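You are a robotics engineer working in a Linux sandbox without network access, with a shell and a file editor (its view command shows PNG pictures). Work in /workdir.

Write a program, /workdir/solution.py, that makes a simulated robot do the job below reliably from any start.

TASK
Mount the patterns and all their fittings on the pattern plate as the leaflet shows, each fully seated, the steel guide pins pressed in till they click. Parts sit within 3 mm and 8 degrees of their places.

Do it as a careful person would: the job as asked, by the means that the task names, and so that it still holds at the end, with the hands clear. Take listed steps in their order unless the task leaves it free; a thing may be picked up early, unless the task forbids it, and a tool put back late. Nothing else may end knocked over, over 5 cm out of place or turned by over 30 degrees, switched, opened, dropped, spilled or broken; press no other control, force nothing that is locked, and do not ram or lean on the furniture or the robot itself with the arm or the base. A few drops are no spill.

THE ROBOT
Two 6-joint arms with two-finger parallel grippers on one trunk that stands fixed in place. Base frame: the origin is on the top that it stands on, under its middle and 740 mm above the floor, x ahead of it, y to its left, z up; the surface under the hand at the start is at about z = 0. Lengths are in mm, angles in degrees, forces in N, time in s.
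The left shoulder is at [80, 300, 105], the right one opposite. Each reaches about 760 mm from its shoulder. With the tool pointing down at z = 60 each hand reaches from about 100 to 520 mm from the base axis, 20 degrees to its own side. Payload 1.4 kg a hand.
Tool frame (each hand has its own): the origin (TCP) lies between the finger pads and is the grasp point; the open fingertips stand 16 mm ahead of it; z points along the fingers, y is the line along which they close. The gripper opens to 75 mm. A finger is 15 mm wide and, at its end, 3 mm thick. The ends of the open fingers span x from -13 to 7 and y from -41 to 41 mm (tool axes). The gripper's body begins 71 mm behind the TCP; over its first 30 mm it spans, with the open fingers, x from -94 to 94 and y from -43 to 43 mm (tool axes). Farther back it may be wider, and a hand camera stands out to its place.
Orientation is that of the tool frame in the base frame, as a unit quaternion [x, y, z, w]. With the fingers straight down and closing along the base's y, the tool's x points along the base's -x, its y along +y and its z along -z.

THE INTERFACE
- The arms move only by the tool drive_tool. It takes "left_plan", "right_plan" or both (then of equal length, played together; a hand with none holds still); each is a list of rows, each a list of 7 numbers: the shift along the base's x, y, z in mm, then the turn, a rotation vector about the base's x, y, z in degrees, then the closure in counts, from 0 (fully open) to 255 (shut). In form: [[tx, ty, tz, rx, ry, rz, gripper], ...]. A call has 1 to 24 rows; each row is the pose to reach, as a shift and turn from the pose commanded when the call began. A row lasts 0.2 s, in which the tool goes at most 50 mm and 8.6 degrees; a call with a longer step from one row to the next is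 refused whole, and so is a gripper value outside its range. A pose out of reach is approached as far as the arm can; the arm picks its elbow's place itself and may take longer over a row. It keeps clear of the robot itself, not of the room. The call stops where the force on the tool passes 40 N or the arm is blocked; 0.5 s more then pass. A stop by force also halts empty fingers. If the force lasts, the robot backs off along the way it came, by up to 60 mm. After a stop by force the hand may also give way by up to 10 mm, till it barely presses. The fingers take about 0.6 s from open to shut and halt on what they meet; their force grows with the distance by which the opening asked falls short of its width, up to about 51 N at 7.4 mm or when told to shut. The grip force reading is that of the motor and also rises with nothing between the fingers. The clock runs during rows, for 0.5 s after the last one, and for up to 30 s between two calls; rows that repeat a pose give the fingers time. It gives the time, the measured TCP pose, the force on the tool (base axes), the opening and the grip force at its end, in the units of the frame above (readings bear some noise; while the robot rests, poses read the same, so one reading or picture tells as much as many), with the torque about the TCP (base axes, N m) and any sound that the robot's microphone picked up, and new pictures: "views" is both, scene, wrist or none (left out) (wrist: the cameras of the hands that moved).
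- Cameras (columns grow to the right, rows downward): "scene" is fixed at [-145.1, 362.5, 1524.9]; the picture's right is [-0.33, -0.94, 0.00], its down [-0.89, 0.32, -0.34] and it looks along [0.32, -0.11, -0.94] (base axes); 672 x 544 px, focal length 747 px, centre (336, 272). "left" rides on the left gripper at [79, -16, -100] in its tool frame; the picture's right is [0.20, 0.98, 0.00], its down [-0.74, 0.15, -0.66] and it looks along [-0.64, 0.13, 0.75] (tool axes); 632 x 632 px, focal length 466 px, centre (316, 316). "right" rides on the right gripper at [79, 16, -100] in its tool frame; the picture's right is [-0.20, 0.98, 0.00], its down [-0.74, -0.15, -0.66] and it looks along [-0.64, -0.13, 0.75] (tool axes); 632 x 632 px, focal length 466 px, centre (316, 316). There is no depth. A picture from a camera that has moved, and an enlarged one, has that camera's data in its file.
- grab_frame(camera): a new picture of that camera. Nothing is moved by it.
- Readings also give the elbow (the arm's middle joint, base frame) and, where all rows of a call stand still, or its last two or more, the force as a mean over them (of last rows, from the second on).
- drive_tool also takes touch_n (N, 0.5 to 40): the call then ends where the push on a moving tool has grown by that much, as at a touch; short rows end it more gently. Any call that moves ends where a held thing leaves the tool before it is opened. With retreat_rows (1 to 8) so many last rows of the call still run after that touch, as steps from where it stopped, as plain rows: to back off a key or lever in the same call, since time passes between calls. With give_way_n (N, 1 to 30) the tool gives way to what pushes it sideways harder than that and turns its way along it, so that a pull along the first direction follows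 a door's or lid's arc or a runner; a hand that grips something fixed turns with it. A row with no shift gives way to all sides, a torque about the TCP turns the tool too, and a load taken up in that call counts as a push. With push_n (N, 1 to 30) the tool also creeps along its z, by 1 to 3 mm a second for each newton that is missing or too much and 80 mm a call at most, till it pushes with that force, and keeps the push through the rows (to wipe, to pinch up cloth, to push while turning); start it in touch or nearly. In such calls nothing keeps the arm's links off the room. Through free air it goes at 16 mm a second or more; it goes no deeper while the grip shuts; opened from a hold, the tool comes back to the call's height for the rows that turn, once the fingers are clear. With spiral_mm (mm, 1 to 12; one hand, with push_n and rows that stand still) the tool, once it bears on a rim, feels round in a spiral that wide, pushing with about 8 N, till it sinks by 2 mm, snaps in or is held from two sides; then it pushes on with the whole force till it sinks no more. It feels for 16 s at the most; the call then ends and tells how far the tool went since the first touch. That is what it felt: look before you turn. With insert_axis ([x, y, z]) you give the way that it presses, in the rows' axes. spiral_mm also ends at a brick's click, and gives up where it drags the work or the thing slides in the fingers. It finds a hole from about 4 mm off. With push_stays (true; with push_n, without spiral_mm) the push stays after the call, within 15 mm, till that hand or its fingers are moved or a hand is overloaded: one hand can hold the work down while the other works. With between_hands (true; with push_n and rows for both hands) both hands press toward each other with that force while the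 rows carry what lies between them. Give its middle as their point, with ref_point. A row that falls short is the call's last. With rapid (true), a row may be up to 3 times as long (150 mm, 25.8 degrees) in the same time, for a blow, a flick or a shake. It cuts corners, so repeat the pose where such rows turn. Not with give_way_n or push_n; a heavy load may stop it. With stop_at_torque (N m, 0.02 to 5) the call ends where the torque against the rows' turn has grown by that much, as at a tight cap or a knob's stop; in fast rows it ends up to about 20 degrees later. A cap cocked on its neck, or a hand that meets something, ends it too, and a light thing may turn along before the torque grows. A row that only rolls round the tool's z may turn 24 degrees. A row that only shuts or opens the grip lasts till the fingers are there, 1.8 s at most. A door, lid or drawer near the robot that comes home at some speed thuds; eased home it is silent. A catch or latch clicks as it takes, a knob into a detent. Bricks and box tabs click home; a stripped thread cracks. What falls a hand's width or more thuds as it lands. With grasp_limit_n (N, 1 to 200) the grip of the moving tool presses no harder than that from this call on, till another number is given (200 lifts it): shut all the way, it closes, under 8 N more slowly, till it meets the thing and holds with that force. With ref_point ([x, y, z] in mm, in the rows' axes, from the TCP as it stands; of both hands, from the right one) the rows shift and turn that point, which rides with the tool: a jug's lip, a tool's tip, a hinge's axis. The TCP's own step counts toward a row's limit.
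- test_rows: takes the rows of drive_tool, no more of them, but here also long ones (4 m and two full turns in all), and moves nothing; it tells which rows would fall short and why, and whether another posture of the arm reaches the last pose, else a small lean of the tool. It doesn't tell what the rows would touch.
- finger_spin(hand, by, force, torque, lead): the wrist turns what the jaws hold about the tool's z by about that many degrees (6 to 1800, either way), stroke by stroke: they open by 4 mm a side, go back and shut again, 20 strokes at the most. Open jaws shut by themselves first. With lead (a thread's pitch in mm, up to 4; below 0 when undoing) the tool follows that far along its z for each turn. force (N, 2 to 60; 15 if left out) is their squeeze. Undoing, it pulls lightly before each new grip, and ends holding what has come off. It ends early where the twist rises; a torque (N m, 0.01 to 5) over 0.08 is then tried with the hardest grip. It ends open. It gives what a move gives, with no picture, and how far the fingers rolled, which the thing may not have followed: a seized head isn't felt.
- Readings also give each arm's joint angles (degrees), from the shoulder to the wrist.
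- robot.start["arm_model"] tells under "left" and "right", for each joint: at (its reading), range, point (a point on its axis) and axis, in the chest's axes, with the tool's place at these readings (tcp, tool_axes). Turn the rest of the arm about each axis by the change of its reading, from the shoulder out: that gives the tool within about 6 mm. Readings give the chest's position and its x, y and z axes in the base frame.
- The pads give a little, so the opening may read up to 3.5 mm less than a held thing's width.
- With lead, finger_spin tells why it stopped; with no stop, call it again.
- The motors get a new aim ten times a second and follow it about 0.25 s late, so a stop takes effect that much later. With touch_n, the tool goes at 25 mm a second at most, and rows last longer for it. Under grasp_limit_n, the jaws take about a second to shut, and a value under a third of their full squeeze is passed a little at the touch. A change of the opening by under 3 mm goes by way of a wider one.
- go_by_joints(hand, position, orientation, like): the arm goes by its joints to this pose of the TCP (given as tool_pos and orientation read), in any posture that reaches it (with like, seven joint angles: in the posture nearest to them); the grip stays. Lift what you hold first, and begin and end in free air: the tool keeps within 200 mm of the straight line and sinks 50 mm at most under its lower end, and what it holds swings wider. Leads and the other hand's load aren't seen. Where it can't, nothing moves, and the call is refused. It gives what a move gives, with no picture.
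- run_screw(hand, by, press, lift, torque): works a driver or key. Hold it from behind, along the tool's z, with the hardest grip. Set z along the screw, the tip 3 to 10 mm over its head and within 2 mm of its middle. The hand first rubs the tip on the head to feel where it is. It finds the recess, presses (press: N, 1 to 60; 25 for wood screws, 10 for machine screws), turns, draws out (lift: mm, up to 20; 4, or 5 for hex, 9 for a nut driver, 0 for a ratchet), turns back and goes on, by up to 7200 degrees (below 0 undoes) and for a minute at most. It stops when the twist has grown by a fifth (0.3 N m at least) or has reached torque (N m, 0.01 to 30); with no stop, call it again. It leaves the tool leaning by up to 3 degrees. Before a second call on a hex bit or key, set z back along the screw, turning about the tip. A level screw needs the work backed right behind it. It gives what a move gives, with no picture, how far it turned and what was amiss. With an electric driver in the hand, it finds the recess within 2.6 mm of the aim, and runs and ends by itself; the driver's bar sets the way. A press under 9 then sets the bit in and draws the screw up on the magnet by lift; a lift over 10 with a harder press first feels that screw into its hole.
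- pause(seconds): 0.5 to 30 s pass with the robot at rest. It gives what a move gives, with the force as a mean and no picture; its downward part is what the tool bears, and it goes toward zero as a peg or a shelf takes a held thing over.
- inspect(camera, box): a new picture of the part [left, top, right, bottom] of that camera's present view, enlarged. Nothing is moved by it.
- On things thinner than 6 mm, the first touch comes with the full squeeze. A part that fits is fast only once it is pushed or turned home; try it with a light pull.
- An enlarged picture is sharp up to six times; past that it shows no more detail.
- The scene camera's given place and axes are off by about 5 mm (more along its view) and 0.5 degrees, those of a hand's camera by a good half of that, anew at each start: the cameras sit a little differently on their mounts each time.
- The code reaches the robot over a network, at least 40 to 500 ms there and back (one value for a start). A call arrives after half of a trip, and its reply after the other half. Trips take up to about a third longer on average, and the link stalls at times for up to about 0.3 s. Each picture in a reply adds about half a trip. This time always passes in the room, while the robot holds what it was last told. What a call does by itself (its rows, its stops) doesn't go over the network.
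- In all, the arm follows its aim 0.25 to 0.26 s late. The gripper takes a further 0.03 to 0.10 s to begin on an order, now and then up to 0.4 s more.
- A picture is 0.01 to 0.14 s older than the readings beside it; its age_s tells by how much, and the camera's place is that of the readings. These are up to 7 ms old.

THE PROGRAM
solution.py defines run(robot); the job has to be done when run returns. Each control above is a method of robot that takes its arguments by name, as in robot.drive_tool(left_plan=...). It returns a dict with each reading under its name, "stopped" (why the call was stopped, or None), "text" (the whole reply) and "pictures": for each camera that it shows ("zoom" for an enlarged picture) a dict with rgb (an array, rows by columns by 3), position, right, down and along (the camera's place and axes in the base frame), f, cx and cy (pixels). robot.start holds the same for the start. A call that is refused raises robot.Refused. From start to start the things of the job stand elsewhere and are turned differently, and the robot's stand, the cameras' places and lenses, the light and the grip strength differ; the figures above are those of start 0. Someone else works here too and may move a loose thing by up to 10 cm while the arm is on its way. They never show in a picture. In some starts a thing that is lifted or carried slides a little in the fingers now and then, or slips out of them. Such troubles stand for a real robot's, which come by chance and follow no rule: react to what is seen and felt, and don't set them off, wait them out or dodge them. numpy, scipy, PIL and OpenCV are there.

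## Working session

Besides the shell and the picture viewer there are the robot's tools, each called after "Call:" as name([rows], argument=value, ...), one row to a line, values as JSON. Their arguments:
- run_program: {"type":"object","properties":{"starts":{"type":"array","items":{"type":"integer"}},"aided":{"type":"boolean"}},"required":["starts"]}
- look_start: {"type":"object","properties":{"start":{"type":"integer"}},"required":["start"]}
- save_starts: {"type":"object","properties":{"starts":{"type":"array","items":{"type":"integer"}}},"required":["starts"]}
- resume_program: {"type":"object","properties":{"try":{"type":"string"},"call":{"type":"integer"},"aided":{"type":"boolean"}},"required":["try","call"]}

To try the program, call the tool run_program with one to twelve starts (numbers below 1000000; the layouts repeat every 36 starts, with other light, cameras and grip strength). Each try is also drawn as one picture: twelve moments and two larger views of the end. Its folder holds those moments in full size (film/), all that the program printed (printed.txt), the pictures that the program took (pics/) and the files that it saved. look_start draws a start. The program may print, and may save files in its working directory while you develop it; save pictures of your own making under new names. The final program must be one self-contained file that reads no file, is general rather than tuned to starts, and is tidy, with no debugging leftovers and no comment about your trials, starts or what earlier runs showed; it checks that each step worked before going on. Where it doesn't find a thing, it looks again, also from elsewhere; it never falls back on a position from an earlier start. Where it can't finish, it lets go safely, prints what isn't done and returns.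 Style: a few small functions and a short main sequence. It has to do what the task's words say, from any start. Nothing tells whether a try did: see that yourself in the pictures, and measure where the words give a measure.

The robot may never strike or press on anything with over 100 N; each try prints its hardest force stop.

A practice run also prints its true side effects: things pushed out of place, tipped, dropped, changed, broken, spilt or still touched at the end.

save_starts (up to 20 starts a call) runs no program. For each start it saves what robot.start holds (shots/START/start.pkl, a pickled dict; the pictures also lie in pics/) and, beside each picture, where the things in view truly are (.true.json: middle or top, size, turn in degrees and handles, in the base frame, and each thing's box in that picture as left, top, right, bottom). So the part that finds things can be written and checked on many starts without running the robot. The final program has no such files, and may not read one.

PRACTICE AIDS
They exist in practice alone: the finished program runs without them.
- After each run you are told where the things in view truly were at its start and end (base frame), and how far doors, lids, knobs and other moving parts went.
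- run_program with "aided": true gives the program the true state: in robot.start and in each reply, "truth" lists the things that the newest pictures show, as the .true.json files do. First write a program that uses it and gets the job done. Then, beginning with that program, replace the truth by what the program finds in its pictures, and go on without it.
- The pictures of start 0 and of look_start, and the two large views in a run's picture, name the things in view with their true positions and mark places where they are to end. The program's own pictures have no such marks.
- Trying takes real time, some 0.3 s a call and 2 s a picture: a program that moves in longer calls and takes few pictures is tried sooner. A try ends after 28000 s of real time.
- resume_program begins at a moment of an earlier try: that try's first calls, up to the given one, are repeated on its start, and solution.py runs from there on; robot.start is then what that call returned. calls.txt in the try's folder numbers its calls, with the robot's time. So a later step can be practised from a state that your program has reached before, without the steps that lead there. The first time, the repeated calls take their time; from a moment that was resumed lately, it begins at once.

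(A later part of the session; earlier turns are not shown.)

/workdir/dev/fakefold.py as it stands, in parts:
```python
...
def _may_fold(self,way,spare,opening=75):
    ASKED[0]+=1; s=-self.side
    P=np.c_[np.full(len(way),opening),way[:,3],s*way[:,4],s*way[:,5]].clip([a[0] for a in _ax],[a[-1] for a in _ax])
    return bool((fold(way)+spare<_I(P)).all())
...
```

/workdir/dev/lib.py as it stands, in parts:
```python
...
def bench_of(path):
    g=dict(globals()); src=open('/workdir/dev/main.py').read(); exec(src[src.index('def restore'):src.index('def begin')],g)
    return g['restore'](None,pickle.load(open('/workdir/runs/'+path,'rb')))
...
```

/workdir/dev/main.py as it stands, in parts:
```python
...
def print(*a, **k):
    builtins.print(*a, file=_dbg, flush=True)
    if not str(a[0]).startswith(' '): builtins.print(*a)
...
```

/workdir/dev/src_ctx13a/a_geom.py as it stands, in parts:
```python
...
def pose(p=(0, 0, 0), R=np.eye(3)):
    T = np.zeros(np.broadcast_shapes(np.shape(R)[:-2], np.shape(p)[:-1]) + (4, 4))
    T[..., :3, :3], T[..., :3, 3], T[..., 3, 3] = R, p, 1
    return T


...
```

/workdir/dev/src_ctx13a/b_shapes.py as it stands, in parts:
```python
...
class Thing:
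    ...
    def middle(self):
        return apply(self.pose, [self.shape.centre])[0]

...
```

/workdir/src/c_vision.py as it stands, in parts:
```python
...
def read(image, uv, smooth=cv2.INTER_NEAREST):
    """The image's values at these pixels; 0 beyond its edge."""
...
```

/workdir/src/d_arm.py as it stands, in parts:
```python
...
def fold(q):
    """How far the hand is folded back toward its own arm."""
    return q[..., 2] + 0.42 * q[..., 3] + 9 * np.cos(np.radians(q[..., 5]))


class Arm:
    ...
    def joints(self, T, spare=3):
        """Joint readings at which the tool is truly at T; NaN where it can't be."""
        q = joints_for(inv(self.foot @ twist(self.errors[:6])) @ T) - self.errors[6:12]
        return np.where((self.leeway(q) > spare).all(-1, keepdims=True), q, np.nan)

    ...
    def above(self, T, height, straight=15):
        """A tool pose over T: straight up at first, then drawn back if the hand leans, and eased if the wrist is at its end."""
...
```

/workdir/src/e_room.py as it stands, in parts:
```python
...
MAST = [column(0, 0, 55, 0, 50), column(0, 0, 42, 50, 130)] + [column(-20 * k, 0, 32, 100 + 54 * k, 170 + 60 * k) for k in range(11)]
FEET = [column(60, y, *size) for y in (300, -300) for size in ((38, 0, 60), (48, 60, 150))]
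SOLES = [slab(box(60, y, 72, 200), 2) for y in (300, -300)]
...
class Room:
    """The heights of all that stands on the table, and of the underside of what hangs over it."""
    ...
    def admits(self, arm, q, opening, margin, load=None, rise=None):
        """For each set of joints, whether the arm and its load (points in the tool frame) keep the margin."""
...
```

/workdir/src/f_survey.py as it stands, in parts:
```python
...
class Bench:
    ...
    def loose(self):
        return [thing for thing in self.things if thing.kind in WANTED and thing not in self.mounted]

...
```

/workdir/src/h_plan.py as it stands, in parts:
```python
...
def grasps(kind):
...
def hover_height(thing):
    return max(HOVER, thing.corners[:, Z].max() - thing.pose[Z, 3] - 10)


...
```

Call:
run_program(starts=[128,319,113,1000,2001,3002])

```text
start 128: the program ran to its end; ended at 3630 s after 6768 calls; force stops 0; side effects: none; picture: runs/051_start128/film.png
truly, at the start (base frame, mm): flange pattern middle [166.0, 450.0, 17.0], turned -51.0 degrees; wheel pattern middle [438.0, 293.0, 16.0], turned -155.0 degrees; bearing pattern middle [-34.0, 212.0, 25.0], turned 15.0 degrees; lever pattern middle [470.0, 502.0, 16.0], turned 92.0 degrees; sprue base middle [560.0, -136.0, 13.0], turned 1.0 degrees; runner bar middle [29.0, 499.0, 12.0], turned 28.0 degrees; runner bar middle [370.0, 582.0, 12.0], turned -55.0 degrees; gate block middle [445.0, -72.0, 9.0], turned -135.0 degrees; gate block middle [363.0, -437.0, 9.0], turned 50.0 degrees; gate block middle [227.0, -167.0, 9.0], turned -92.0 degrees; gate block middle [412.0, 40.0, 9.0], turned 99.0 degrees; core print middle [339.0, -369.0, 16.0], turned 7.0 degrees; core print middle [242.0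, -123.0, 16.0], turned 24.0 degrees; riser pin middle [462.0, -13.0, 31.0], turned -143.0 degrees; riser pin middle [-19.0, -259.0, 31.0], turned -153.0 degrees; sprue pin middle [369.0, -153.0, 41.0], turned -94.0 degrees
truly, at the end (base frame, mm): flange pattern middle [312.0, 197.0, 31.0], turned -90.0 degrees; wheel pattern middle [314.0, 42.0, 30.0], turned -36.0 degrees; bearing pattern middle [195.0, 197.0, 39.0], turned 90.0 degrees; lever pattern middle [191.0, 19.0, 30.0], turned -90.0 degrees; sprue base middle [250.0, 120.0, 27.0], turned 42.0 degrees; runner bar middle [250.0, 26.0, 26.0], turned -90.0 degrees; runner bar middle [249.0, 214.0, 26.0], turned 90.0 degrees; gate block middle [272.0, 197.0, 23.0], turned -90.0 degrees; gate block middle [272.0, 41.0, 23.0], turned 90.0 degrees; gate block middle [227.0, 41.0, 23.0], turned -91.0 degrees; gate block middle [226.0, 199.0, 23.0], turned 90.0 degrees; core print middle [191.0, 42.0, 50.0], turned 90.0 degrees; core print middle [312.0, 198.0, 53.0], turned -26.0 degrees; core print middle [314.0, 42.0, 50.0], turned 36.0 degrees; riser pin middle [249.0, -27.0, 57.0], turned -126.0 degrees; riser pin middle [-19.0, -259.0, 31.0], turned -153.0 degrees
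A riser pin could not be mounted: no hand can take it.
A riser pin could not be mounted: no hand can take it.
A riser pin could not be mounted: no hand can take it.
Not mounted: riser pin

start 319: the program ran to its end; ended at 2287 s after 1342 calls; force stops 0; side effects: none; picture: runs/051_start319/film.png
truly, at the start (base frame, mm): flange pattern middle [432.0, 521.0, 17.0], turned -35.0 degrees; wheel pattern middle [184.0, 315.0, 16.0], turned 43.0 degrees; bearing pattern middle [283.0, 698.0, 25.0], turned 165.0 degrees; lever pattern middle [610.0, 540.0, 16.0], turned -63.0 degrees; sprue base middle [615.0, -47.0, 13.0], turned -141.0 degrees; runner bar middle [281.0, 550.0, 12.0], turned 177.0 degrees; runner bar middle [440.0, 705.0, 12.0], turned 137.0 degrees; gate block middle [292.0, -249.0, 9.0], turned -60.0 degrees; gate block middle [587.0, -151.0, 9.0], turned -6.0 degrees; gate block middle [97.0, 132.0, 9.0], turned -6.0 degrees; gate block middle [122.0, -253.0, 9.0], turned 173.0 degrees; core print middle [516.0, 79.0, 16.0], turned 169.0 degrees; core print middle [203.0, -214.0, 16.0], turned 50.0 degrees; core print middle [204.0, 178.0, 16.0], turned 117.0 degrees; riser pin middle [92.0, 58.0, 31.0], turned -175.0 degrees; riser pin middle [90.0, -58.0, 31.0], turned 56.0 degrees
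truly, at the end (base frame, mm): flange pattern middle [412.0, 298.0, 31.0], turned -90.0 degrees; wheel pattern middle [414.0, 142.0, 30.0], turned 70.0 degrees; bearing pattern middle [295.0, 298.0, 39.0], turned -90.0 degrees; lever pattern middle [292.0, 120.0, 30.0], turned -89.0 degrees; sprue base middle [350.0, 220.0, 27.0], turned -107.0 degrees; runner bar middle [350.0, 126.0, 26.0], turned -90.0 degrees; runner bar middle [350.0, 314.0, 26.0], turned 90.0 degrees; gate block middle [327.0, 142.0, 23.0], turned 90.0 degrees; gate block middle [373.0, 298.0, 23.0], turned 89.0 degrees; gate block middle [327.0, 299.0, 23.0], turned 90.0 degrees; gate block middle [372.0, 142.0, 23.0], turned -90.0 degrees; core print middle [413.0, 142.0, 50.0], turned -174.0 degrees; core print middle [291.0, 142.0, 50.0], turned -154.0 degrees; core print middle [412.0, 298.0, 53.0], turned 42.0 degrees; riser pin middle [350.0, 72.0, 57.0], turned 64.0 degrees; riser pin middle [350.0, 367.0, 57.0], turned -49.0 degrees
All parts are mounted.

start 113: the program ran to its end; ended at 1751 s after 893 calls; force stops 0; side effects: none; picture: runs/051_start113/film.png
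truly, at the start (base frame, mm): flange pattern middle [341.0, 448.0, 17.0], turned 35.0 degrees; wheel pattern middle [519.0, 269.0, 16.0], turned -178.0 degrees; bearing pattern middle [364.0, 571.0, 25.0], turned -29.0 degrees; lever pattern middle [520.0, 391.0, 16.0], turned 52.0 degrees; sprue base middle [505.0, 141.0, 13.0], turned 177.0 degrees; runner bar middle [194.0, 637.0, 12.0], turned 155.0 degrees; runner bar middle [573.0, 517.0, 12.0], turned -151.0 degrees; gate block middle [295.0, -105.0, 9.0], turned -113.0 degrees; gate block middle [647.0, -186.0, 9.0], turned 8.0 degrees; gate block middle [105.0, 72.0, 9.0], turned -156.0 degrees; gate block middle [303.0, -332.0, 9.0], turned -21.0 degrees; core print middle [483.0, -60.0, 16.0], turned -108.0 degrees; core print middle [621.0, -121.0, 16.0], turned 140.0 degrees; riser pin middle [191.0, -180.0, 31.0], turned -163.0 degrees; riser pin middle [392.0, -131.0, 31.0], turned 99.0 degrees; sprue pin middle [543.0, 15.0, 41.0], turned 1.0 degrees
truly, at the end (base frame, mm): flange pattern middle [412.0, 248.0, 31.0], turned 89.0 degrees; wheel pattern middle [414.0, 92.0, 30.0], turned 151.0 degrees; bearing pattern middle [295.0, 249.0, 39.0], turned -90.0 degrees; lever pattern middle [291.0, 69.0, 30.0], turned -90.0 degrees; sprue base middle [349.0, 170.0, 27.0], turned -93.0 degrees; runner bar middle [350.0, 264.0, 26.0], turned 90.0 degrees; runner bar middle [350.0, 76.0, 26.0], turned -90.0 degrees; gate block middle [372.0, 248.0, 23.0], turned -90.0 degrees; gate block middle [327.0, 91.0, 23.0], turned 90.0 degrees; gate block middle [327.0, 248.0, 23.0], turned -90.0 degrees; gate block middle [372.0, 92.0, 23.0], turned -90.0 degrees; core print middle [414.0, 92.0, 50.0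], turned 132.0 degrees; core print middle [411.0, 248.0, 53.0], turned -58.0 degrees; core print middle [291.0, 92.0, 50.0], turned -158.0 degrees; riser pin middle [350.0, 318.0, 57.0], turned -88.0 degrees; riser pin middle [350.0, 22.0, 57.0], turned 66.0 degrees
All parts are mounted.

start 1000: the program ran to its end; ended at 2166 s after 1057 calls; force stops 0; side effects: none; picture: runs/051_start1000/film.png
truly, at the start (base frame, mm): flange pattern middle [334.0, 566.0, 17.0], turned -14.0 degrees; wheel pattern middle [301.0, 356.0, 16.0], turned -53.0 degrees; bearing pattern middle [493.0, 560.0, 25.0], turned 109.0 degrees; lever pattern middle [408.0, 454.0, 16.0], turned 177.0 degrees; sprue base middle [440.0, -167.0, 13.0], turned 98.0 degrees; runner bar middle [47.0, 491.0, 12.0], turned 16.0 degrees; runner bar middle [459.0, 327.0, 12.0], turned -148.0 degrees; gate block middle [89.0, -162.0, 9.0], turned -147.0 degrees; gate block middle [142.0, 2.0, 9.0], turned -14.0 degrees; gate block middle [270.0, -478.0, 9.0], turned 104.0 degrees; core print middle [519.0, -313.0, 16.0], turned -122.0 degrees; core print middle [110.0, -457.0, 16.0], turned 47.0 degrees; riser pin middle [424.0, -265.0, 14.0], turned -81.0 degrees; guide pin middle [387.0, -221.0, 32.0], turned -139.0 degrees; guide pin middle [381.0, -182.0, 32.0], turned -171.0 degrees; peg block middle [251.0, -330.0, 10.0], turned -83.0 degrees
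truly, at the end (base frame, mm): flange pattern middle [362.0, 147.0, 31.0], turned -89.0 degrees; wheel pattern middle [364.0, -8.0, 30.0], turned -111.0 degrees; bearing pattern middle [245.0, 148.0, 39.0], turned 90.0 degrees; lever pattern middle [242.0, -31.0, 30.0], turned -91.0 degrees; sprue base middle [300.0, 69.0, 27.0], turned 173.0 degrees; runner bar middle [300.0, 164.0, 26.0], turned 90.0 degrees; runner bar middle [300.0, -24.0, 26.0], turned -90.0 degrees; gate block middle [277.0, -9.0, 23.0], turned 90.0 degrees; gate block middle [277.0, 147.0, 23.0], turned 90.0 degrees; gate block middle [322.0, -9.0, 23.0], turned 90.0 degrees; gate block middle [323.0, 147.0, 23.0], turned 89.0 degrees; core print middle [363.0, -8.0, 50.0], turned -88.0 degrees; core print middle [243.0, -8.0, 50.0], turned -73.0 degrees; core print middle [362.0, 147.0, 53.0], turned -139.0 degrees; riser pin middle [300.0, 217.0, 57.0], turned 142.0 degrees; riser pin middle [300.0, -78.0, 57.0], turned 69.0 degrees
All parts are mounted.

start 2001: the program ran to its end; ended at 1941 s after 1039 calls; force stops 0; side effects: none; picture: runs/051_start2001/film.png
truly, at the start (base frame, mm): flange pattern middle [140.0, 103.0, 17.0], turned -57.0 degrees; wheel pattern middle [348.0, 217.0, 16.0], turned 101.0 degrees; bearing pattern middle [456.0, 196.0, 25.0], turned -131.0 degrees; sprue base middle [400.0, -620.0, 13.0], turned 97.0 degrees; runner bar middle [337.0, 368.0, 12.0], turned -86.0 degrees; runner bar middle [602.0, 341.0, 12.0], turned -167.0 degrees; gate block middle [196.0, -474.0, 9.0], turned -138.0 degrees; gate block middle [162.0, -86.0, 9.0], turned -114.0 degrees; gate block middle [490.0, -176.0, 9.0], turned 167.0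 degrees; gate block middle [483.0, -373.0, 9.0], turned -49.0 degrees; core print middle [293.0, -332.0, 16.0], turned 99.0 degrees; core print middle [217.0, -403.0, 16.0], turned -148.0 degrees; core print middle [91.0, -91.0, 16.0], turned -16.0 degrees; riser pin middle [223.0, -305.0, 31.0], turned 67.0 degrees; riser pin middle [501.0, -231.0, 31.0], turned 86.0 degrees; sprue pin middle [559.0, -435.0, 12.0], turned 91.0 degrees
truly, at the end (base frame, mm): flange pattern middle [412.0, -3.0, 31.0], turned 90.0 degrees; wheel pattern middle [414.0, -158.0, 30.0], turned 53.0 degrees; bearing pattern middle [295.0, -2.0, 39.0], turned 90.0 degrees; lever pattern middle [291.0, -180.0, 30.0], turned -90.0 degrees; sprue base middle [350.0, -80.0, 27.0], turned -25.0 degrees; runner bar middle [350.0, -174.0, 26.0], turned -90.0 degrees; runner bar middle [349.0, 14.0, 26.0], turned 90.0 degrees; gate block middle [372.0, -158.0, 23.0], turned -89.0 degrees; gate block middle [327.0, -2.0, 23.0], turned -90.0 degrees; gate block middle [372.0, -2.0, 23.0], turned 90.0 degrees; gate block middle [327.0, -158.0, 23.0], turned -90.0 degrees; core print middle [414.0, -158.0, 50.0], turned 68.0 degrees; core print middle [292.0, -158.0, 50.0], turned -150.0 degrees; core print middle [412.0, -2.0, 53.0], turned 58.0 degrees; riser pin middle [350.0, -227.0, 57.0], turned -127.0 degrees; riser pin middle [349.0, 68.0, 57.0], turned 146.0 degrees
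All parts are mounted.

start 3002: the program ran to its end; ended at 2382 s after 1081 calls; force stops 0; side effects: none; picture: runs/051_start3002/film.png
truly, at the start (base frame, mm): flange pattern middle [144.0, 178.0, 17.0], turned 66.0 degrees; wheel pattern middle [237.0, 384.0, 16.0], turned -51.0 degrees; bearing pattern middle [421.0, 625.0, 25.0], turned 70.0 degrees; lever pattern middle [526.0, 383.0, 16.0], turned -25.0 degrees; sprue base middle [523.0, 145.0, 13.0], turned -105.0 degrees; runner bar middle [253.0, 516.0, 12.0], turned 152.0 degrees; runner bar middle [419.0, 477.0, 12.0], turned 89.0 degrees; gate block middle [508.0, -41.0, 9.0], turned -104.0 degrees; gate block middle [601.0, -179.0, 9.0], turned -2.0 degrees; gate block middle [303.0, -414.0, 9.0], turned -78.0 degrees; gate block middle [315.0, -170.0, 9.0], turned -171.0 degrees; core print middle [384.0, -151.0, 16.0], turned -168.0 degrees; core print middle [346.0, -100.0, 16.0], turned -56.0 degrees; core print middle [124.0, 28.0, 16.0], turned 167.0 degrees; riser pin middle [387.0, -391.0, 31.0], turned 62.0 degrees; riser pin middle [132.0, -144.0, 31.0], turned 169.0 degrees
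truly, at the end (base frame, mm): flange pattern middle [412.0, 198.0, 31.0], turned -90.0 degrees; wheel pattern middle [414.0, 42.0, 30.0], turned 162.0 degrees; bearing pattern middle [295.0, 199.0, 39.0], turned -90.0 degrees; lever pattern middle [292.0, 20.0, 30.0], turned -89.0 degrees; sprue base middle [350.0, 120.0, 27.0], turned 77.0 degrees; runner bar middle [350.0, 215.0, 26.0], turned 89.0 degrees; runner bar middle [350.0, 26.0, 26.0], turned -89.0 degrees; gate block middle [327.0, 199.0, 23.0], turned -90.0 degrees; gate block middle [326.0, 42.0, 23.0], turned 90.0 degrees; gate block middle [372.0, 42.0, 23.0], turned 90.0 degrees; gate block middle [372.0, 198.0, 23.0], turned -91.0 degrees; core print middle [414.0, 41.0, 50.0], turned -147.0 degrees; core print middle [411.0, 198.0, 53.0], turned 9.0 degrees; core print middle [291.0, 43.0, 50.0], turned -160.0 degrees; riser pin middle [350.0, 268.0, 57.0], turned 125.0 degrees; riser pin middle [350.0, -27.0, 57.0], turned 25.0 degrees
All parts are mounted.
```

```bash
cd /workdir && cp solution.py dev/final_051.py && ls runs/051_start128 runs/051_start319 && ls runs/051_start319/film && cat runs/051_start128/printed.txt && awk '{print $3}' runs/051_start128/calls.txt | cut -d'(' -f1 | sort | uniq -c | sort -rn | head -5; head -3 runs/051_start128/calls.txt | cut -c1-200; cat src/h_plan.py | grep -v '#DBG'
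```

```text
runs/051_start128:
calls.txt
film
film.png
pics
printed.txt
solution.py

runs/051_start319:
calls.txt
film
film.png
pics
printed.txt
solution.py
00_0s.png
01_48s.png
02_110s.png
03_187s.png
04_330s.png
05_515s.png
06_834s.png
07_1029s.png
08_1270s.png
09_1566s.png
10_1927s.png
11_2287s.png
A riser pin could not be mounted: no hand can take it.
A riser pin could not be mounted: no hand can take it.
A riser pin could not be mounted: no hand can take it.
Not mounted: riser pin
   6768 s
1 2.2 s drive_tool
2 4.4 s drive_tool
3 9.3 s drive_tool


# ---------------------------------------------------------------- planning

PAD = np.array([-2, 0, 10])  # the middle of the fingertips' pads
ALL_ROUND = range(0, 360, 15)
TILTS = [-90, -60, -50, -45, *range(-40, 41, 10), 45, 50, 55, 60, 75, 90]
FROM_THE_PEG = [-135, -120, -105, 105, 120, 135]  # more tilts, for a pin that lies pointing away
ASKEW = (0, -18, 18, -32, 32, -48, 48)  # how far from square the fingers may come at a part
SPARE = 14  # by how much the fingers open beyond what they take
HOVER = 45

# Where a part may be taken, the best first: x of the place, width, heights of the fingertips, headings of the hand,
# shifts along the heading.
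GRIPS = {
    "sprue base": [(0, 46, (6, 9, 12), ALL_ROUND, (0,))],
    "runner bar": [(6, 18, (6, 9), (180,), (0, -14, 14, -40, 40, 62)), (-14, 18, (6, 9), (0,), (0, -14, 14, -40, 40)),
                   (53.5, 34, (6, 9, 12), ALL_ROUND, (0,))],
    "gate block": [(0, 18, (6, 8, 10), (90, 270), (0, -2, 2, -4, 4)), (0, 26, (4, 7, 9), (0, 180), (0, -3, 3))],
    "flange pattern": [(0, 38, (20, 22), ALL_ROUND, (0,)), (0, 52, (6,), (0, 180), (0,))],
    "wheel pattern": [(0, 56, (8, 12, 15), ALL_ROUND, (0,))],
    "bearing pattern": [(0, 30, (26, 33), (0, 180), (0,)), (0, 48, (22, 24), (90, 270), (0,))],
    "lever pattern": [(-22.5, 34, (19.5, 21), ALL_ROUND, (0,))],
    "core print": [(0, 22, (13, 16, 19), ALL_ROUND, (0, -4, 4))],
    "sprue pin": [(0, 24, (38, 50, 27, 63), ALL_ROUND, (0, -4, 4))],
    "riser pin": [(0, 28, (28, 37, 20), ALL_ROUND, (0, -4, 4))],
    "guide pin": [(0, 16, (27, 36, 20), ALL_ROUND, (0, -4, 4))],
}


@dataclass
class Grasp:
    """A way to take a part, or, with arrays for its fields, many of them."""
    tool: np.ndarray  # the tool's pose in the part's frame
    hold: np.ndarray  # the same once the fingers, if they came askew, have squared the part
    askew: np.ndarray
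    width: np.ndarray  # NaN if it isn't known
    opening: np.ndarray
    drawback: np.ndarray
    family: np.ndarray  # the same for grasps that the part's symmetry makes alike

    def __getitem__(self, which):
        return Grasp(*(values[which] for values in vars(self).values()))


@cache
def grasps(kind):
    shape, rows = SHAPES[kind], []
    for k, (x, width, heights, headings, shifts) in enumerate(GRIPS[kind]):
        for variant, (height, shift, tilt) in enumerate(product(heights, shifts, TILTS + FROM_THE_PEG * (shape.peg > 0))):
            drawback = 2 * k + 0.4 * heights.index(height) + 0.25 * shifts.index(shift) + (shift / 25) ** 2
            skews = ASKEW[:7 if kind == "runner bar" else 5] if 30 <= abs(tilt) <= 50 and headings is not ALL_ROUND else (0,)
            for heading, askew in product(headings, skews):
                rows.append((x, height, shift, heading, askew, tilt, width, drawback + abs(askew) / 2,
                             (k * 1000 + variant) * 360 + heading % (shape.symmetry or 1)))
    x, height, shift, heading, askew, tilt, width, drawback, family = np.array(rows).T
    height = height + abs(rot(Y, tilt)[:, Z]) @ (7, 0, 6)
    pads = np.c_[x, 0 * x, height] + rot(Z, heading)[:, :, X] * shift[:, None]
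    tools, holds = (pose(pads, pointing(heading + turn, tilt)) @ pose(-PAD) for turn in (askew, 0))
    opening = np.minimum(width + SPARE + 30 * (askew != 0), WIDE_OPEN)
    itself, free = Room([solid + (0, 0, 200) for solid in shape.solids]), np.ones(len(rows), bool)
    for poses, gaps in ((holds, width + 8), (tools, opening)):
        for w in set(gaps):
            free[gaps == w] &= itself.clear(apply(lifted(poses[gaps == w], 200), np.vstack(gripper_probes(w))), 1)
    return Grasp(tools, holds, askew != 0, width, opening, drawback, np.unique(family, return_inverse=True)[1])[free]


def pinches(thing):
    """Ways to pinch a thing from above just as it lies, for when none of its proper grasps can be had."""
    heading, tilt, rise, shift = grid((0, 345, 15), (-30, 45, 15), (-10, 6, 4), (-12, 12, 4)).T
    pads = thing.middle + np.outer(rise, (0, 0, 1)) + rot(Z, heading)[:, :, X] * shift[:, None]
    tools = inv(thing.pose) @ pose(pads, pointing(heading, tilt)) @ pose(-PAD)
    across = apply(inv(tools), thing.shape.corners)[..., Y]
    tools, width = tools @ pose(np.outer(across.max(1) + across.min(1), (0, 0.5, 0))), np.ptp(across, axis=1)
    stuck = 6 * abs(tools[:, Z, Y]) + 8 * (thing.pose[Z, Z] < -0.5) * (abs(tilt) < 25)  # these could not roll it toward upright
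    drawback = width / 4 + abs(rise + 2) / 4 + (shift / 5) ** 2 + stuck
    return Grasp(tools, tools, width < 0, width * np.nan, 2 * np.ceil(width / 2) + 8, drawback, np.arange(len(width)))[width < 66]


def hover_height(thing):
    return max(HOVER, thing.corners[:, Z].max() - thing.pose[Z, 3] - 10)


def vouched(arm, way, openings, cost, spare=2.5):
    """The costs of some grasps; of those that fold the arm far, only the ones that the robot has vouched for."""
    folds = fold(way).max(0)
    unsure = np.isfinite(cost) & (folds > SAFE_FOLD)
    sure, answers = np.where(unsure, np.inf, cost), []
    while unsure.any() and cost[unsure].min() < sure.min() + 4 and sum(answers) < 8 and len(answers) < 120:
        k = np.where(unsure, cost, np.inf).argmin()
        answers.append(fine := arm.may_fold(way[::-1, k], spare, openings[k]))
        implied = (folds < folds[k] + 0.5) if fine else (folds > folds[k] - 1)
        alike = unsure & implied & (abs(way[0] - way[0, k]).max(1) < 4.5 + spare)
        sure[alike], unsure[alike] = cost[alike] if fine else np.inf, False
    return vouched(arm, way, openings, cost + 6, spare - 1.2) if answers and sure.min() == np.inf and spare > 1 else sure


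def effort(arm, room, thing, T, options, which=True, ask=False):
    """How awkward each of the chosen grasps is with the thing at T; infinite where it can't be done."""
    cost, tools = np.full(len(options.tool), np.inf), T @ options.tool
    which = which & (abs(tools[:, Z, Y]) < 0.55) & (tools[:, Z, Z] < -0.5)
    options, tools = options[which], tools[which]
    openings, askew = options.opening, options.askew
    way = arm.joints(np.array([arm.above(tools, height) for height in (0, 15, hover_height(replace(thing, pose=T)))]), 1.5)
    q = arm.joints(tools) + 0 * way.sum(0)
    swept = apply(tools[askew] @ inv(options.hold[askew]), thing.shape.probes)
    swept = np.hstack([swept, (swept + apply(T, thing.shape.probes)) / 2])
    q[np.flatnonzero(askew)[~room.clear(swept * (1, 1, 0) + (0, 0, 9), 6)]] = np.nan
    tight = np.full(len(q), np.inf)
    for opening in set(openings):
        free = (openings == opening) & ~np.isnan(q[:, 0])
        for margin, drawback in ((2, 3), (4, 1.5), (7, 0.5), (12, 0)):
            free[free] = room.admits(arm, q[free], opening, margin, rise=1)
            tight[free] = drawback
    lean = np.degrees(np.arccos(-tools[:, Z, Z].clip(-1, 1)))
    cramped = (1 - arm.leeway(way).min(0) / (20, 20, 35, 15, 25, 18, 30, 10)).clip(0) ** 2 @ (4, 4, 5, 4, 4, 4, 8, 4)
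    shunned = sum(4 * k * np.exp(-norm((q - setting) / (8, 8, 12, 15, 15, 30), axis=1) ** 2 / k)
                  for k, setting in enumerate(arm.shunned, 1))
    leaning = (lean / (18 if thing.kind == "guide pin" else 30)) ** 2 + (q[:, 4] / 50) ** 2 + (tools[:, Z, Y] / 0.15) ** 2
    total = np.nan_to_num(tight + cramped + shunned + leaning, nan=np.inf, posinf=np.inf)
    total[(fold(way).max(0) > SAFE_FOLD) & (not ask)] = np.inf
    cost[which] = vouched(arm, way, openings, total + options.drawback) - options.drawback
    return cost


@dataclass
class Move:
    cost: float
    arm: Arm
    grasp: Grasp
    target: np.ndarray = None  # where the thing goes, if that matters
    final: bool = False


def best_move(arm, options, taking, target, placing):
    """The cheapest pair of like grasps for taking a thing and for setting it down at the target."""
    placing, cheapest = np.where(options.askew, np.inf, placing), np.full(options.family.max() + 1, np.inf)
    np.minimum.at(cheapest, options.family, placing)
    total = taking + options.drawback + cheapest[options.family]
    take = total.argmin()
    place = np.where(options.family == options.family[take], placing, np.inf).argmin()
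    return Move(total[take], arm, options[take], target @ options.hold[place] @ inv(options.hold[take]))


def kin(options, cost, most=12):
    """The grasps that are like one of the cheapest."""
    ranked = options.family[np.argsort(cost + options.drawback)[:np.isfinite(cost).sum()]]
    return np.isin(options.family, list(dict.fromkeys(ranked))[:most])


def waypoints(bench, thing, goal, takers, placers, count=40):
    """Poses on free parts of the table in which a thing may be set down to be taken anew."""
    room, stances = bench.room(without=thing), thing.shape.stances[:1 + (thing.pose[Z, Z] < 0.5)]
    spots = np.insert(RANDOM.uniform((150, bench.table[0, Y] + 90), (560, bench.table[1, Y] - 90), (3000, 2)), 2, 0, 1)
    poses = pose(spots, rot(Z, RANDOM.uniform(0, 360, len(spots)))) @ np.array(stances)[RANDOM.integers(len(stances), size=len(spots))]
    poses = poses[room.clear(apply(poses, thing.shape.probes) * (1, 1, 0) + (0, 0, 9), 30)]
    strain = sum(np.min([abs(norm(poses[:, :2, 3] - arm.foot[:2, 3], axis=1) - 340).clip(60) for arm in arms or bench.arms], 0)
                 for arms in (takers, placers))
    detour = sum(norm(poses[:, :2, 3] - T[:2, 3], axis=1) for T in (thing.pose, goal))
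    return poses[np.argsort(strain + detour / 8 + RANDOM.uniform(0, 100, len(poses)))[:count]]


def plan(bench, thing, goal):
    """The next move that brings a thing to its goal, or to where it can be taken anew."""
    rooms, options = {arm: bench.room(arm, thing) for arm in bench.arms}, grasps(thing.kind)
    taking, placing = ({arm: effort(arm, rooms[arm], thing, T, options, ask=True) for arm in rooms}
                       for T in (thing.pose, lifted(goal, 2)))
    if min(cost.min() for cost in placing.values()) == np.inf:
        raise Failure("no hand can get at its seat")
    if thing.kind in ("gate block", "runner bar"):  # these need a camera that looks down on their seat
        shallow = (-(goal @ options.hold)[:, Z, X] - 0.15).clip(0)
        placing = {arm: cost + (shallow / 0.2) ** 2 for arm, cost in placing.items()}
    best = min((replace(best_move(arm, options, taking[arm], goal, placing[arm]), final=True) for arm in rooms), key=lambda m: m.cost)
    if best.cost > 12:
        useful = {arm: kin(options, taking[arm]) | kin(options, placing[arm]) for arm in rooms}
        able = [[arm for arm in rooms if costs[arm].min() < 10] for costs in (taking, placing)]
        for T in waypoints(bench, thing, goal, *able):
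            there = {arm: effort(arm, rooms[arm], thing, T, options, useful[arm]) for arm in rooms}
            first = min((best_move(arm, options, taking[arm], T, there[arm]) for arm in rooms), key=lambda m: m.cost)
            onward = min(best_move(arm, options, there[arm], goal, placing[arm]).cost for arm in rooms)
            first.cost += 6 + min(onward, 30 + norm(T[:2, 3] - goal[:2, 3]) / 20)
            best = min(best, first, key=lambda m: m.cost)
    return best


def plan_aside(bench, thing, options):
    """A move that just gets a thing away from where it lies, with one of these grasps."""
    costs = {arm: effort(arm, bench.room(arm, thing), thing, thing.pose, options, ask=True) + options.drawback for arm in bench.arms}
    return min((Move(cost.min(), arm, options[cost.argmin()]) for arm, cost in costs.items()), key=lambda m: m.cost)
```

View /workdir/runs/051_start128/film.png

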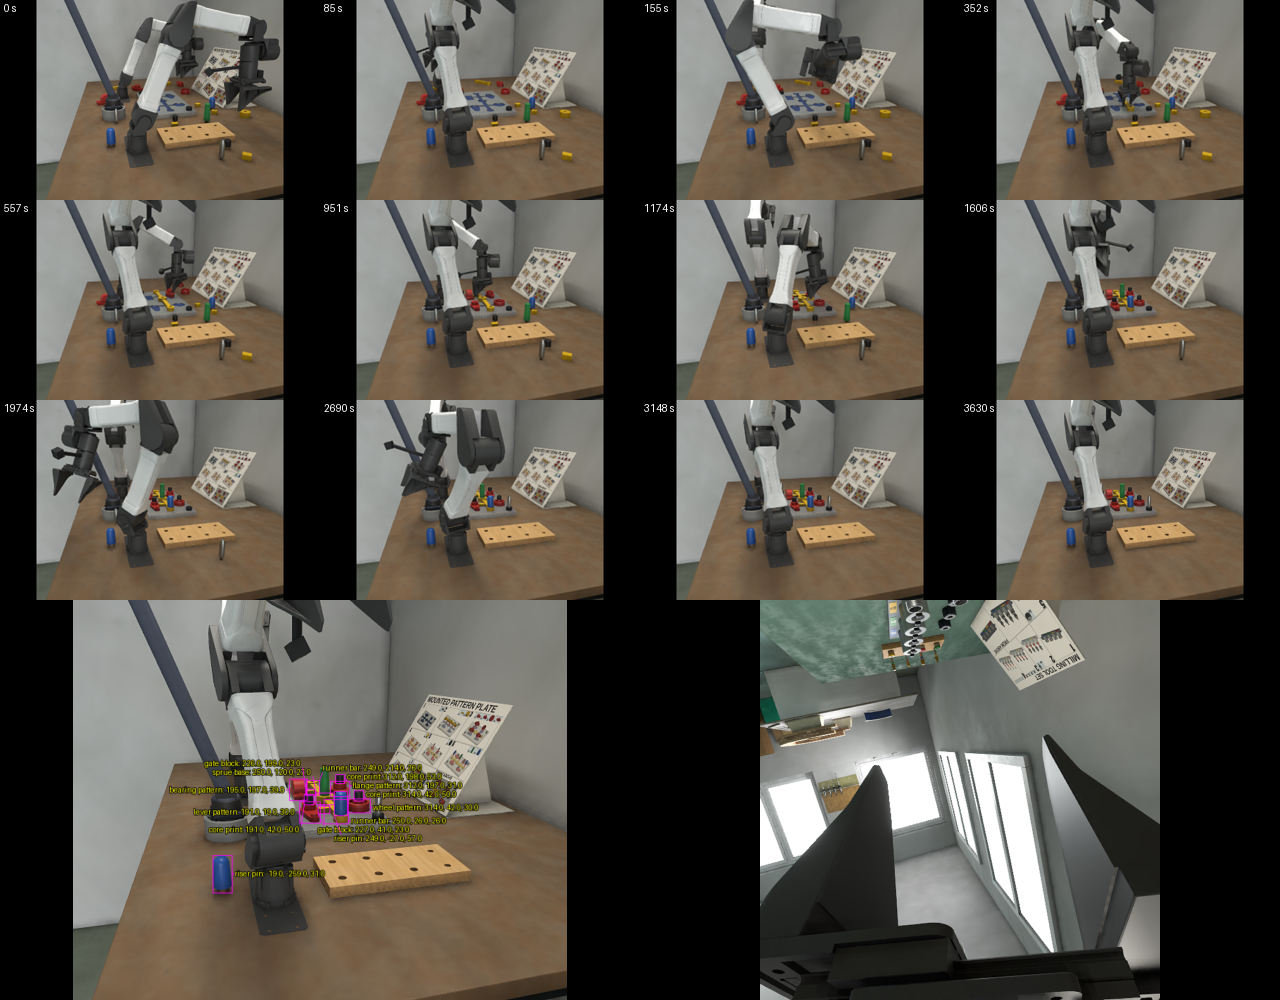

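```bash
cd /workdir && awk '{print $4}' runs/051_start128/calls.txt | sort | uniq -c | sort -rn | head -5; ls runs/043_start20/ | tr '\n' ' '; cat > /tmp/r20.py <<'E'
exec(open('/workdir/dev/lib.py').read())
snaps=sorted(glob.glob('runs/043_start20/snap_*.pkl'),key=lambda f:int(f.split('_')[-1][:-4]))
b=bench_of(snaps[0][5:])
t=[t for t in b.loose() if t.kind=='riser pin' and t.middle[0]<50][0]
print(t.middle)
o=grasps('riser pin')
for arm in b.arms:
    tools=t.pose@o.tool
    w=(abs(tools[:, Z, Y]) < 0.55) & (tools[:, Z, Z] < -0.5)
    tools=tools[w]
    way=arm.joints(np.array([arm.above(tools,h) for h in (0,15,hover_height(t))]),1.5)
    q=arm.joints(tools)+0*way.sum(0)
    ok=~np.isnan(q[:,0]); print(arm.name,'kin',ok.sum(), 'raw', (~np.isnan(arm.joints(tools)[:,0])).sum())
    room=b.room(arm,t); adm=room.admits(arm,q,42,2,rise=1); print(' admitted',adm.sum())
    for name,R in (('mast',Room(MAST)),('feet',Room(FEET+SOLES)),('idle',Room([],room.hanging)),('things',Room([s for x in b.things if x is not t for s in x.solids]))):
        print('  ',name,R.admits(arm,q,42,2,rise=1).sum())
    f=fold(way).max(0)
    for k in sorted(np.flatnonzero(ok),key=lambda k:f[k])[:14]: print('   ',q[k].round(),round(f[k]),adm[k],tools[k,:3,3].round(),tools[k,:3,Z].round(2))
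E
python3 /tmp/r20.py; sed -n '/def may_fold/,/def rows/p' src/d_arm.py; cat dev/fakefold.py
```

```text
   5339 test_rows
   1041 drive_tool
    388 grab_frame
calls.txt dbg.txt film film.png fits.pkl log.pkl pics printed.txt snap_1016.pkl snap_142.pkl snap_221.pkl snap_2330.pkl snap_2411.pkl snap_2572.pkl snap_258.pkl snap_2587.pkl snap_2991.pkl snap_302.pkl snap_398.pkl snap_434.pkl snap_491.pkl snap_661.pkl snap_704.pkl snap_741.pkl snap_785.pkl snap_818.pkl snap_869.pkl snap_906.pkl snap_948.pkl snap_986.pkl solution.py [ -29.8  -290.84   14.28]
left kin 158 raw 162
 admitted 0
   mast 1
   feet 5
   idle 0
   things 0
    [-88.  65.  36.  46.  42.   4.] 65 False [ -24. -287.   20.] [-0.64 -0.42 -0.64]
    [-89.  65.  38.  45.  42.   4.] 66 False [ -26. -286.   16.] [-0.64 -0.42 -0.64]
    [-88.  62.  41.  45.  42.   5.] 69 False [ -19. -280.   23.] [-0.64 -0.42 -0.64]
    [-97.  59.  39.  51.  12.  16.] 69 False [ -24. -279.   25.] [-0.24 -0.47 -0.85]
    [-97.  59.  40.  50.  12.  16.] 70 False [ -24. -279.   21.] [-0.24 -0.47 -0.85]
    [-88.  62.  43.  43.  42.   5.] 70 False [ -20. -279.   19.] [-0.64 -0.42 -0.64]
    [-97.  59.  41.  49.  12.  16.] 71 False [ -24. -279.   17.] [-0.24 -0.47 -0.85]
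    [-88.  62.  45.  42.  42.   5.] 71 False [ -22. -279.   16.] [-0.64 -0.42 -0.64]
    [-87.  59.  47.  42.  43.   6.] 74 False [ -15. -272.   22.] [-0.64 -0.42 -0.64]
    [-88.  59.  49.  41.  42.   5.] 75 False [ -16. -271.   19.] [-0.64 -0.42 -0.64]
    [-97.  55.  46.  48.  12.  16.] 75 False [ -20. -271.   25.] [-0.24 -0.47 -0.85]
    [-88.  57.  54.  30.  43.   0.] 76 False [ -22. -287.   22.] [-0.64 -0.49 -0.59]
    [-97.  55.  47.  47.  12.  16.] 76 False [ -20. -271.   21.] [-0.24 -0.47 -0.85]
    [-88.  59.  50.  39.  42.   5.] 76 False [ -18. -271.   16.] [-0.64 -0.42 -0.64]
right kin 160 raw 174
 admitted 0
   mast 16
   feet 8
   idle 16
   things 0
    [ 138.   -2.  141.   81.  -26. -108.] 172 False [ -25. -268.   24.] [ 0.15 -0.67 -0.73]
    [ 138.   -2.  141.   80.  -26. -108.] 172 False [ -23. -269.   20.] [ 0.15 -0.67 -0.73]
    [162.  -5. 140.  79.   6.  95.] 172 False [ -39. -294.   26.] [ 0.53 -0.01 -0.85]
    [ 141.   -3.  141.   80.  -27. -105.] 172 False [ -29. -276.   24.] [ 0.15 -0.67 -0.73]
    [ 138.   -2.  142.   79.  -26. -108.] 173 False [ -22. -270.   17.] [ 0.15 -0.67 -0.73]
    [163.  -5. 141.  78.   6.  95.] 173 False [ -37. -295.   22.] [ 0.53 -0.01 -0.85]
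    [160.  -6. 140.  79.   8.  93.] 173 False [ -35. -287.   26.] [ 0.53 -0.01 -0.85]
    [ 141.   -3.  142.   79.  -27. -105.] 173 False [ -27. -277.   20.] [ 0.15 -0.67 -0.73]
    [ 144.   -4.  141.   79.  -29. -103.] 173 False [ -33. -284.   24.] [ 0.15 -0.67 -0.73]
    [163.  -5. 142.  77.   6.  95.] 173 False [ -35. -296.   19.] [ 0.53 -0.01 -0.85]
    [ 141.   -3.  143.   78.  -27. -105.] 173 False [ -26. -279.   17.] [ 0.15 -0.67 -0.73]
    [ 143.   -4.  142.   78.  -29. -103.] 173 False [ -31. -285.   21.] [ 0.15 -0.67 -0.73]
    [160.  -6. 141.  78.   8.  93.] 173 False [ -33. -288.   22.] [ 0.53 -0.01 -0.85]
    [157.  -6. 140.  78.   9.  90.] 173 False [ -31. -279.   25.] [ 0.53 -0.01 -0.85]
    def may_fold(self, way, spare, opening):
        """Ask the robot whether the arm can go through these joint settings, with its elbow bent a little more."""
        way = way * (0, 1, 1, 1, 1, 1) + (self.aim[0], 0, spare, 0, 0, 0)
        corners = np.array([self.aim, way[0]])
        lead = [corners[0], *(corners - (0, 0, 0, 15, 0, 0) - np.outer(corners[:, 2] > 100, (0, 0, 20, 0, 0, 0))), way[0]]
        rows = np.vstack([blend(lead, np.r_[0.5, np.linspace(1, 2, 15), 2.4, 2.8]), way])
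        with suppress(self.robot.Refused):
            return "fall short" not in self.robot.test_rows(**self.rows(rows, opening))["text"]
        return False

    def rows(self, path, opening=None):
import re
from scipy.interpolate import RegularGridInterpolator
_D=np.zeros((2,3,5,11)); _ax=((42,75),(66,76,85),(-20,-10,0,10,20),(-45,-30,-20,-10,0,5,10,15,20,30,45))
for o,q3,q4,q5,q,text in pickle.load(open('/workdir/runs/042_start0/probe.pkl','rb')):
    m=re.search(r'row ([\d, ]+)\((.*?);',text); k=int(m.group(1).split(',')[0])-5 if m else 19
    _D[_ax[0].index(o),_ax[1].index(q3),_ax[2].index(q4),_ax[3].index(q5)]=167.4+k
_I=RegularGridInterpolator(_ax,_D); ASKED=[0]
def _may_fold(self,way,spare,opening=75):
    ASKED[0]+=1; s=-self.side
    P=np.c_[np.full(len(way),opening),way[:,3],s*way[:,4],s*way[:,5]].clip([a[0] for a in _ax],[a[-1] for a in _ax])
    return bool((fold(way)+spare<_I(P)).all())
Arm.may_fold=_may_fold
```

```bash
cd /workdir && ls runs/050_start56 && cat > /tmp/r20.py <<'E'
exec(open('/workdir/dev/lib.py').read())
exec(open('/workdir/dev/fakefold.py').read())
b=bench_of('050_start56/snap_200.pkl')
t=[t for t in b.loose() if t.kind=='riser pin' and t.middle[0]<50][0]
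print(t.middle,t.pose[:3,Z],t.score,b.plate.pose[:2,3])
o=grasps('riser pin')
for arm in b.arms:
    tools=t.pose@o.tool
    w=(abs(tools[:, Z, Y]) < 0.55) & (tools[:, Z, Z] < -0.5)
    tools=tools[w]
    way=arm.joints(np.array([arm.above(tools,h) for h in (0,15,hover_height(t))]),1.5)
    q=arm.joints(tools)+0*way.sum(0)
    ok=~np.isnan(q[:,0]); print(arm.name,'kin',ok.sum(), 'raw', (~np.isnan(arm.joints(tools)[:,0])).sum(), arm.errors.round(1))
    room=b.room(arm,t); adm=room.admits(arm,q,42,2,rise=1); print(' admitted',adm.sum())
    for name,R in (('mast',Room(MAST)),('feet',Room(FEET+SOLES)),('idle',Room([],room.hanging)),('things',Room([s for x in b.things if x is not t for s in x.solids]))):
        print('  ',name,R.admits(arm,q,42,2,rise=1).sum())
    f=fold(way).max(0)
    for k in sorted(np.flatnonzero(adm if adm.any() else ok),key=lambda k:f[k])[:10]: print('   ',q[k].round(),fold(way[:,k]).round(),adm[k],tools[k,:3,3].round(),tools[k,:3,Z].round(2),_may_fold(arm,way[:,k],1.3,42))
E
python3 /tmp/r20.py; grep -n 'def gripper_solids' -A14 src/b_shapes.py; grep -n '"riser pin"' src/b_shapes.py
awk '$4=="test_rows"{c++; if(!s) s=$1" "$2} $4!="test_rows"{ if(c>20) print s, c; c=0; s=""}' runs/051_start128/calls.txt | head -20 | tr '\n' ';'
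```

```text
calls.txt
dbg.txt
film
film.png
fits.pkl
log.pkl
pics
printed.txt
snap_200.pkl
solution.py
[ -10.14 -259.97   31.  ] [0. 0. 1.] 0.76 [256.84 121.86]
left kin 342 raw 416 [ 1.7  0.7 -1.2  0.2 -1.   0.3  0.   0.7 -0.3 -0.8  0.2  1.  -0.5 -0.2 -2.8 -0.1  0.   0.1]
 admitted 0
   mast 62
   feet 68
   idle 3
   things 285
    [-80.  68.  41.  64.  61. -99.] [66. 65. 67.] False [  -7. -259.   53.] [-0.84 -0.21 -0.5 ] True
    [-80.  69.  42.  62.  61. -99.] [67. 66. 59.] False [  -7. -259.   44.] [-0.84 -0.21 -0.5 ] True
    [-79.  70.  42.  63.  61. -98.] [67. 66. 59.] False [   1. -257.   36.] [-0.84 -0.21 -0.5 ] True
    [-80.  70.  42.  62.  61. -98.] [67. 66. 60.] False [  -3. -258.   36.] [-0.84 -0.21 -0.5 ] True
    [-80.  69.  43.  61.  61. -99.] [67. 66. 61.] False [  -7. -259.   36.] [-0.84 -0.21 -0.5 ] True
    [-79.  70.  41.  64.  61. -98.] [67. 66. 67.] False [   1. -257.   44.] [-0.84 -0.21 -0.5 ] True
    [-114.   65.   41.   67.  -44.   99.] [68. 66. 59.] False [ -18. -255.   38.] [ 0.61 -0.36 -0.71] True
    [-114.   64.   42.   66.  -49.   99.] [69. 67. 65.] False [ -19. -255.   54.] [ 0.66 -0.39 -0.64] True
    [-114.   64.   44.   63.  -49.  100.] [69. 68. 62.] False [ -12. -259.   45.] [ 0.66 -0.39 -0.64] True
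    [-114.   64.   44.   64.  -49.  100.] [69. 68. 62.] False [ -16. -257.   45.] [ 0.66 -0.39 -0.64] True
right kin 423 raw 561 [-1.7 -0.7  1.3 -0.2 -0.6  0.8  0.   0.3  0.1 -3.2  1.6  3.   1.6 -1.   2.3 -0.3  0.2  0.1]
 admitted 227
   mast 310
   feet 304
   idle 387
   things 387
    [148.  23. 126.  83.  -2.  -3.] [170. 169. 163.] True [ -19. -255.   45.] [ 0.66 -0.39 -0.64] True
    [159.  22. 126.  83.   2.  -6.] [170. 169. 163.] True [ -20. -257.   45.] [ 0.74 -0.21 -0.64] True
    [138.  23. 126.  83.  -5.  -0.] [170. 169. 163.] True [ -17. -253.   45.] [ 0.54 -0.55 -0.64] True
    [148.  22. 127.  83.  -2.  -3.] [171. 169. 163.] True [ -16. -257.   45.] [ 0.66 -0.39 -0.64] True
    [148.  19. 128.  80.  -2.  -3.] [171. 169. 165.] True [ -18. -255.   38.] [ 0.61 -0.36 -0.71] True
    [148.  18. 128.  81.  -2.  -3.] [171. 170. 164.] True [ -18. -255.   46.] [ 0.61 -0.36 -0.71] True
    [159.  22. 128.  83.   2.  -6.] [171. 170. 163.] True [ -16. -258.   45.] [ 0.74 -0.21 -0.64] True
    [138.  22. 127.  83.  -5.  -0.] [171. 170. 163.] True [ -15. -255.   45.] [ 0.54 -0.55 -0.64] True
    [158.  19. 129.  79.   2.  -7.] [171. 169. 165.] True [ -19. -257.   38.] [ 0.68 -0.19 -0.71] True
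    [138.  19. 129.  79.  -5.   0.] [171. 169. 165.] True [ -17. -253.   38.] [ 0.49 -0.51 -0.71] True
198:def gripper_solids(opening):
199-    """The fingers and the body of a gripper in its tool frame, as pairs of rectangles."""
200-    cuts = [(16, -9, 3), (-12, -32, 8), (-59, -90, 25)]
201-    fingers = [[block((back, 5), (side * opening / 2, side * (opening / 2 + thick)), z) for z, back, thick in pair]
202-               for side in (-1, 1) for pair in (cuts[:2], cuts[1:])]
203-    half = max(45, opening / 2 + 32)
204-    return np.array(fingers + [[block((-100, 6), (-half, half), z) for z in (-59, -95)]], float)
98:    "riser pin": pin("blue", 6.2, (15, 11), (13.5, 53), (11, 59), (6, 61.5), (1, 62)),
115:WANTED = Counter(kind for kind, *_ in RECESSES) + Counter({"core print": 3, "sprue pin": 1, "riser pin": 2, "guide pin": 2})
825 1527.1 234;1081 1603.5 252;1370 1718.7 243;1646 1819.2 246;1919 1912.6 246;2174 1955.0 250;2464 2070.4 240;2753 2189.9 47;2827 2241.2 55;2943 2368.8 252;3235 2481.9 254;3527 2599.5 244;3782 2652.3 246;4067 2767.4 246;4354 2880.0 244;4605 2928.6 244;4887 3043.1 237;5129 3082.3 240;5405 3177.0 239;5686 3292.3 248;
```

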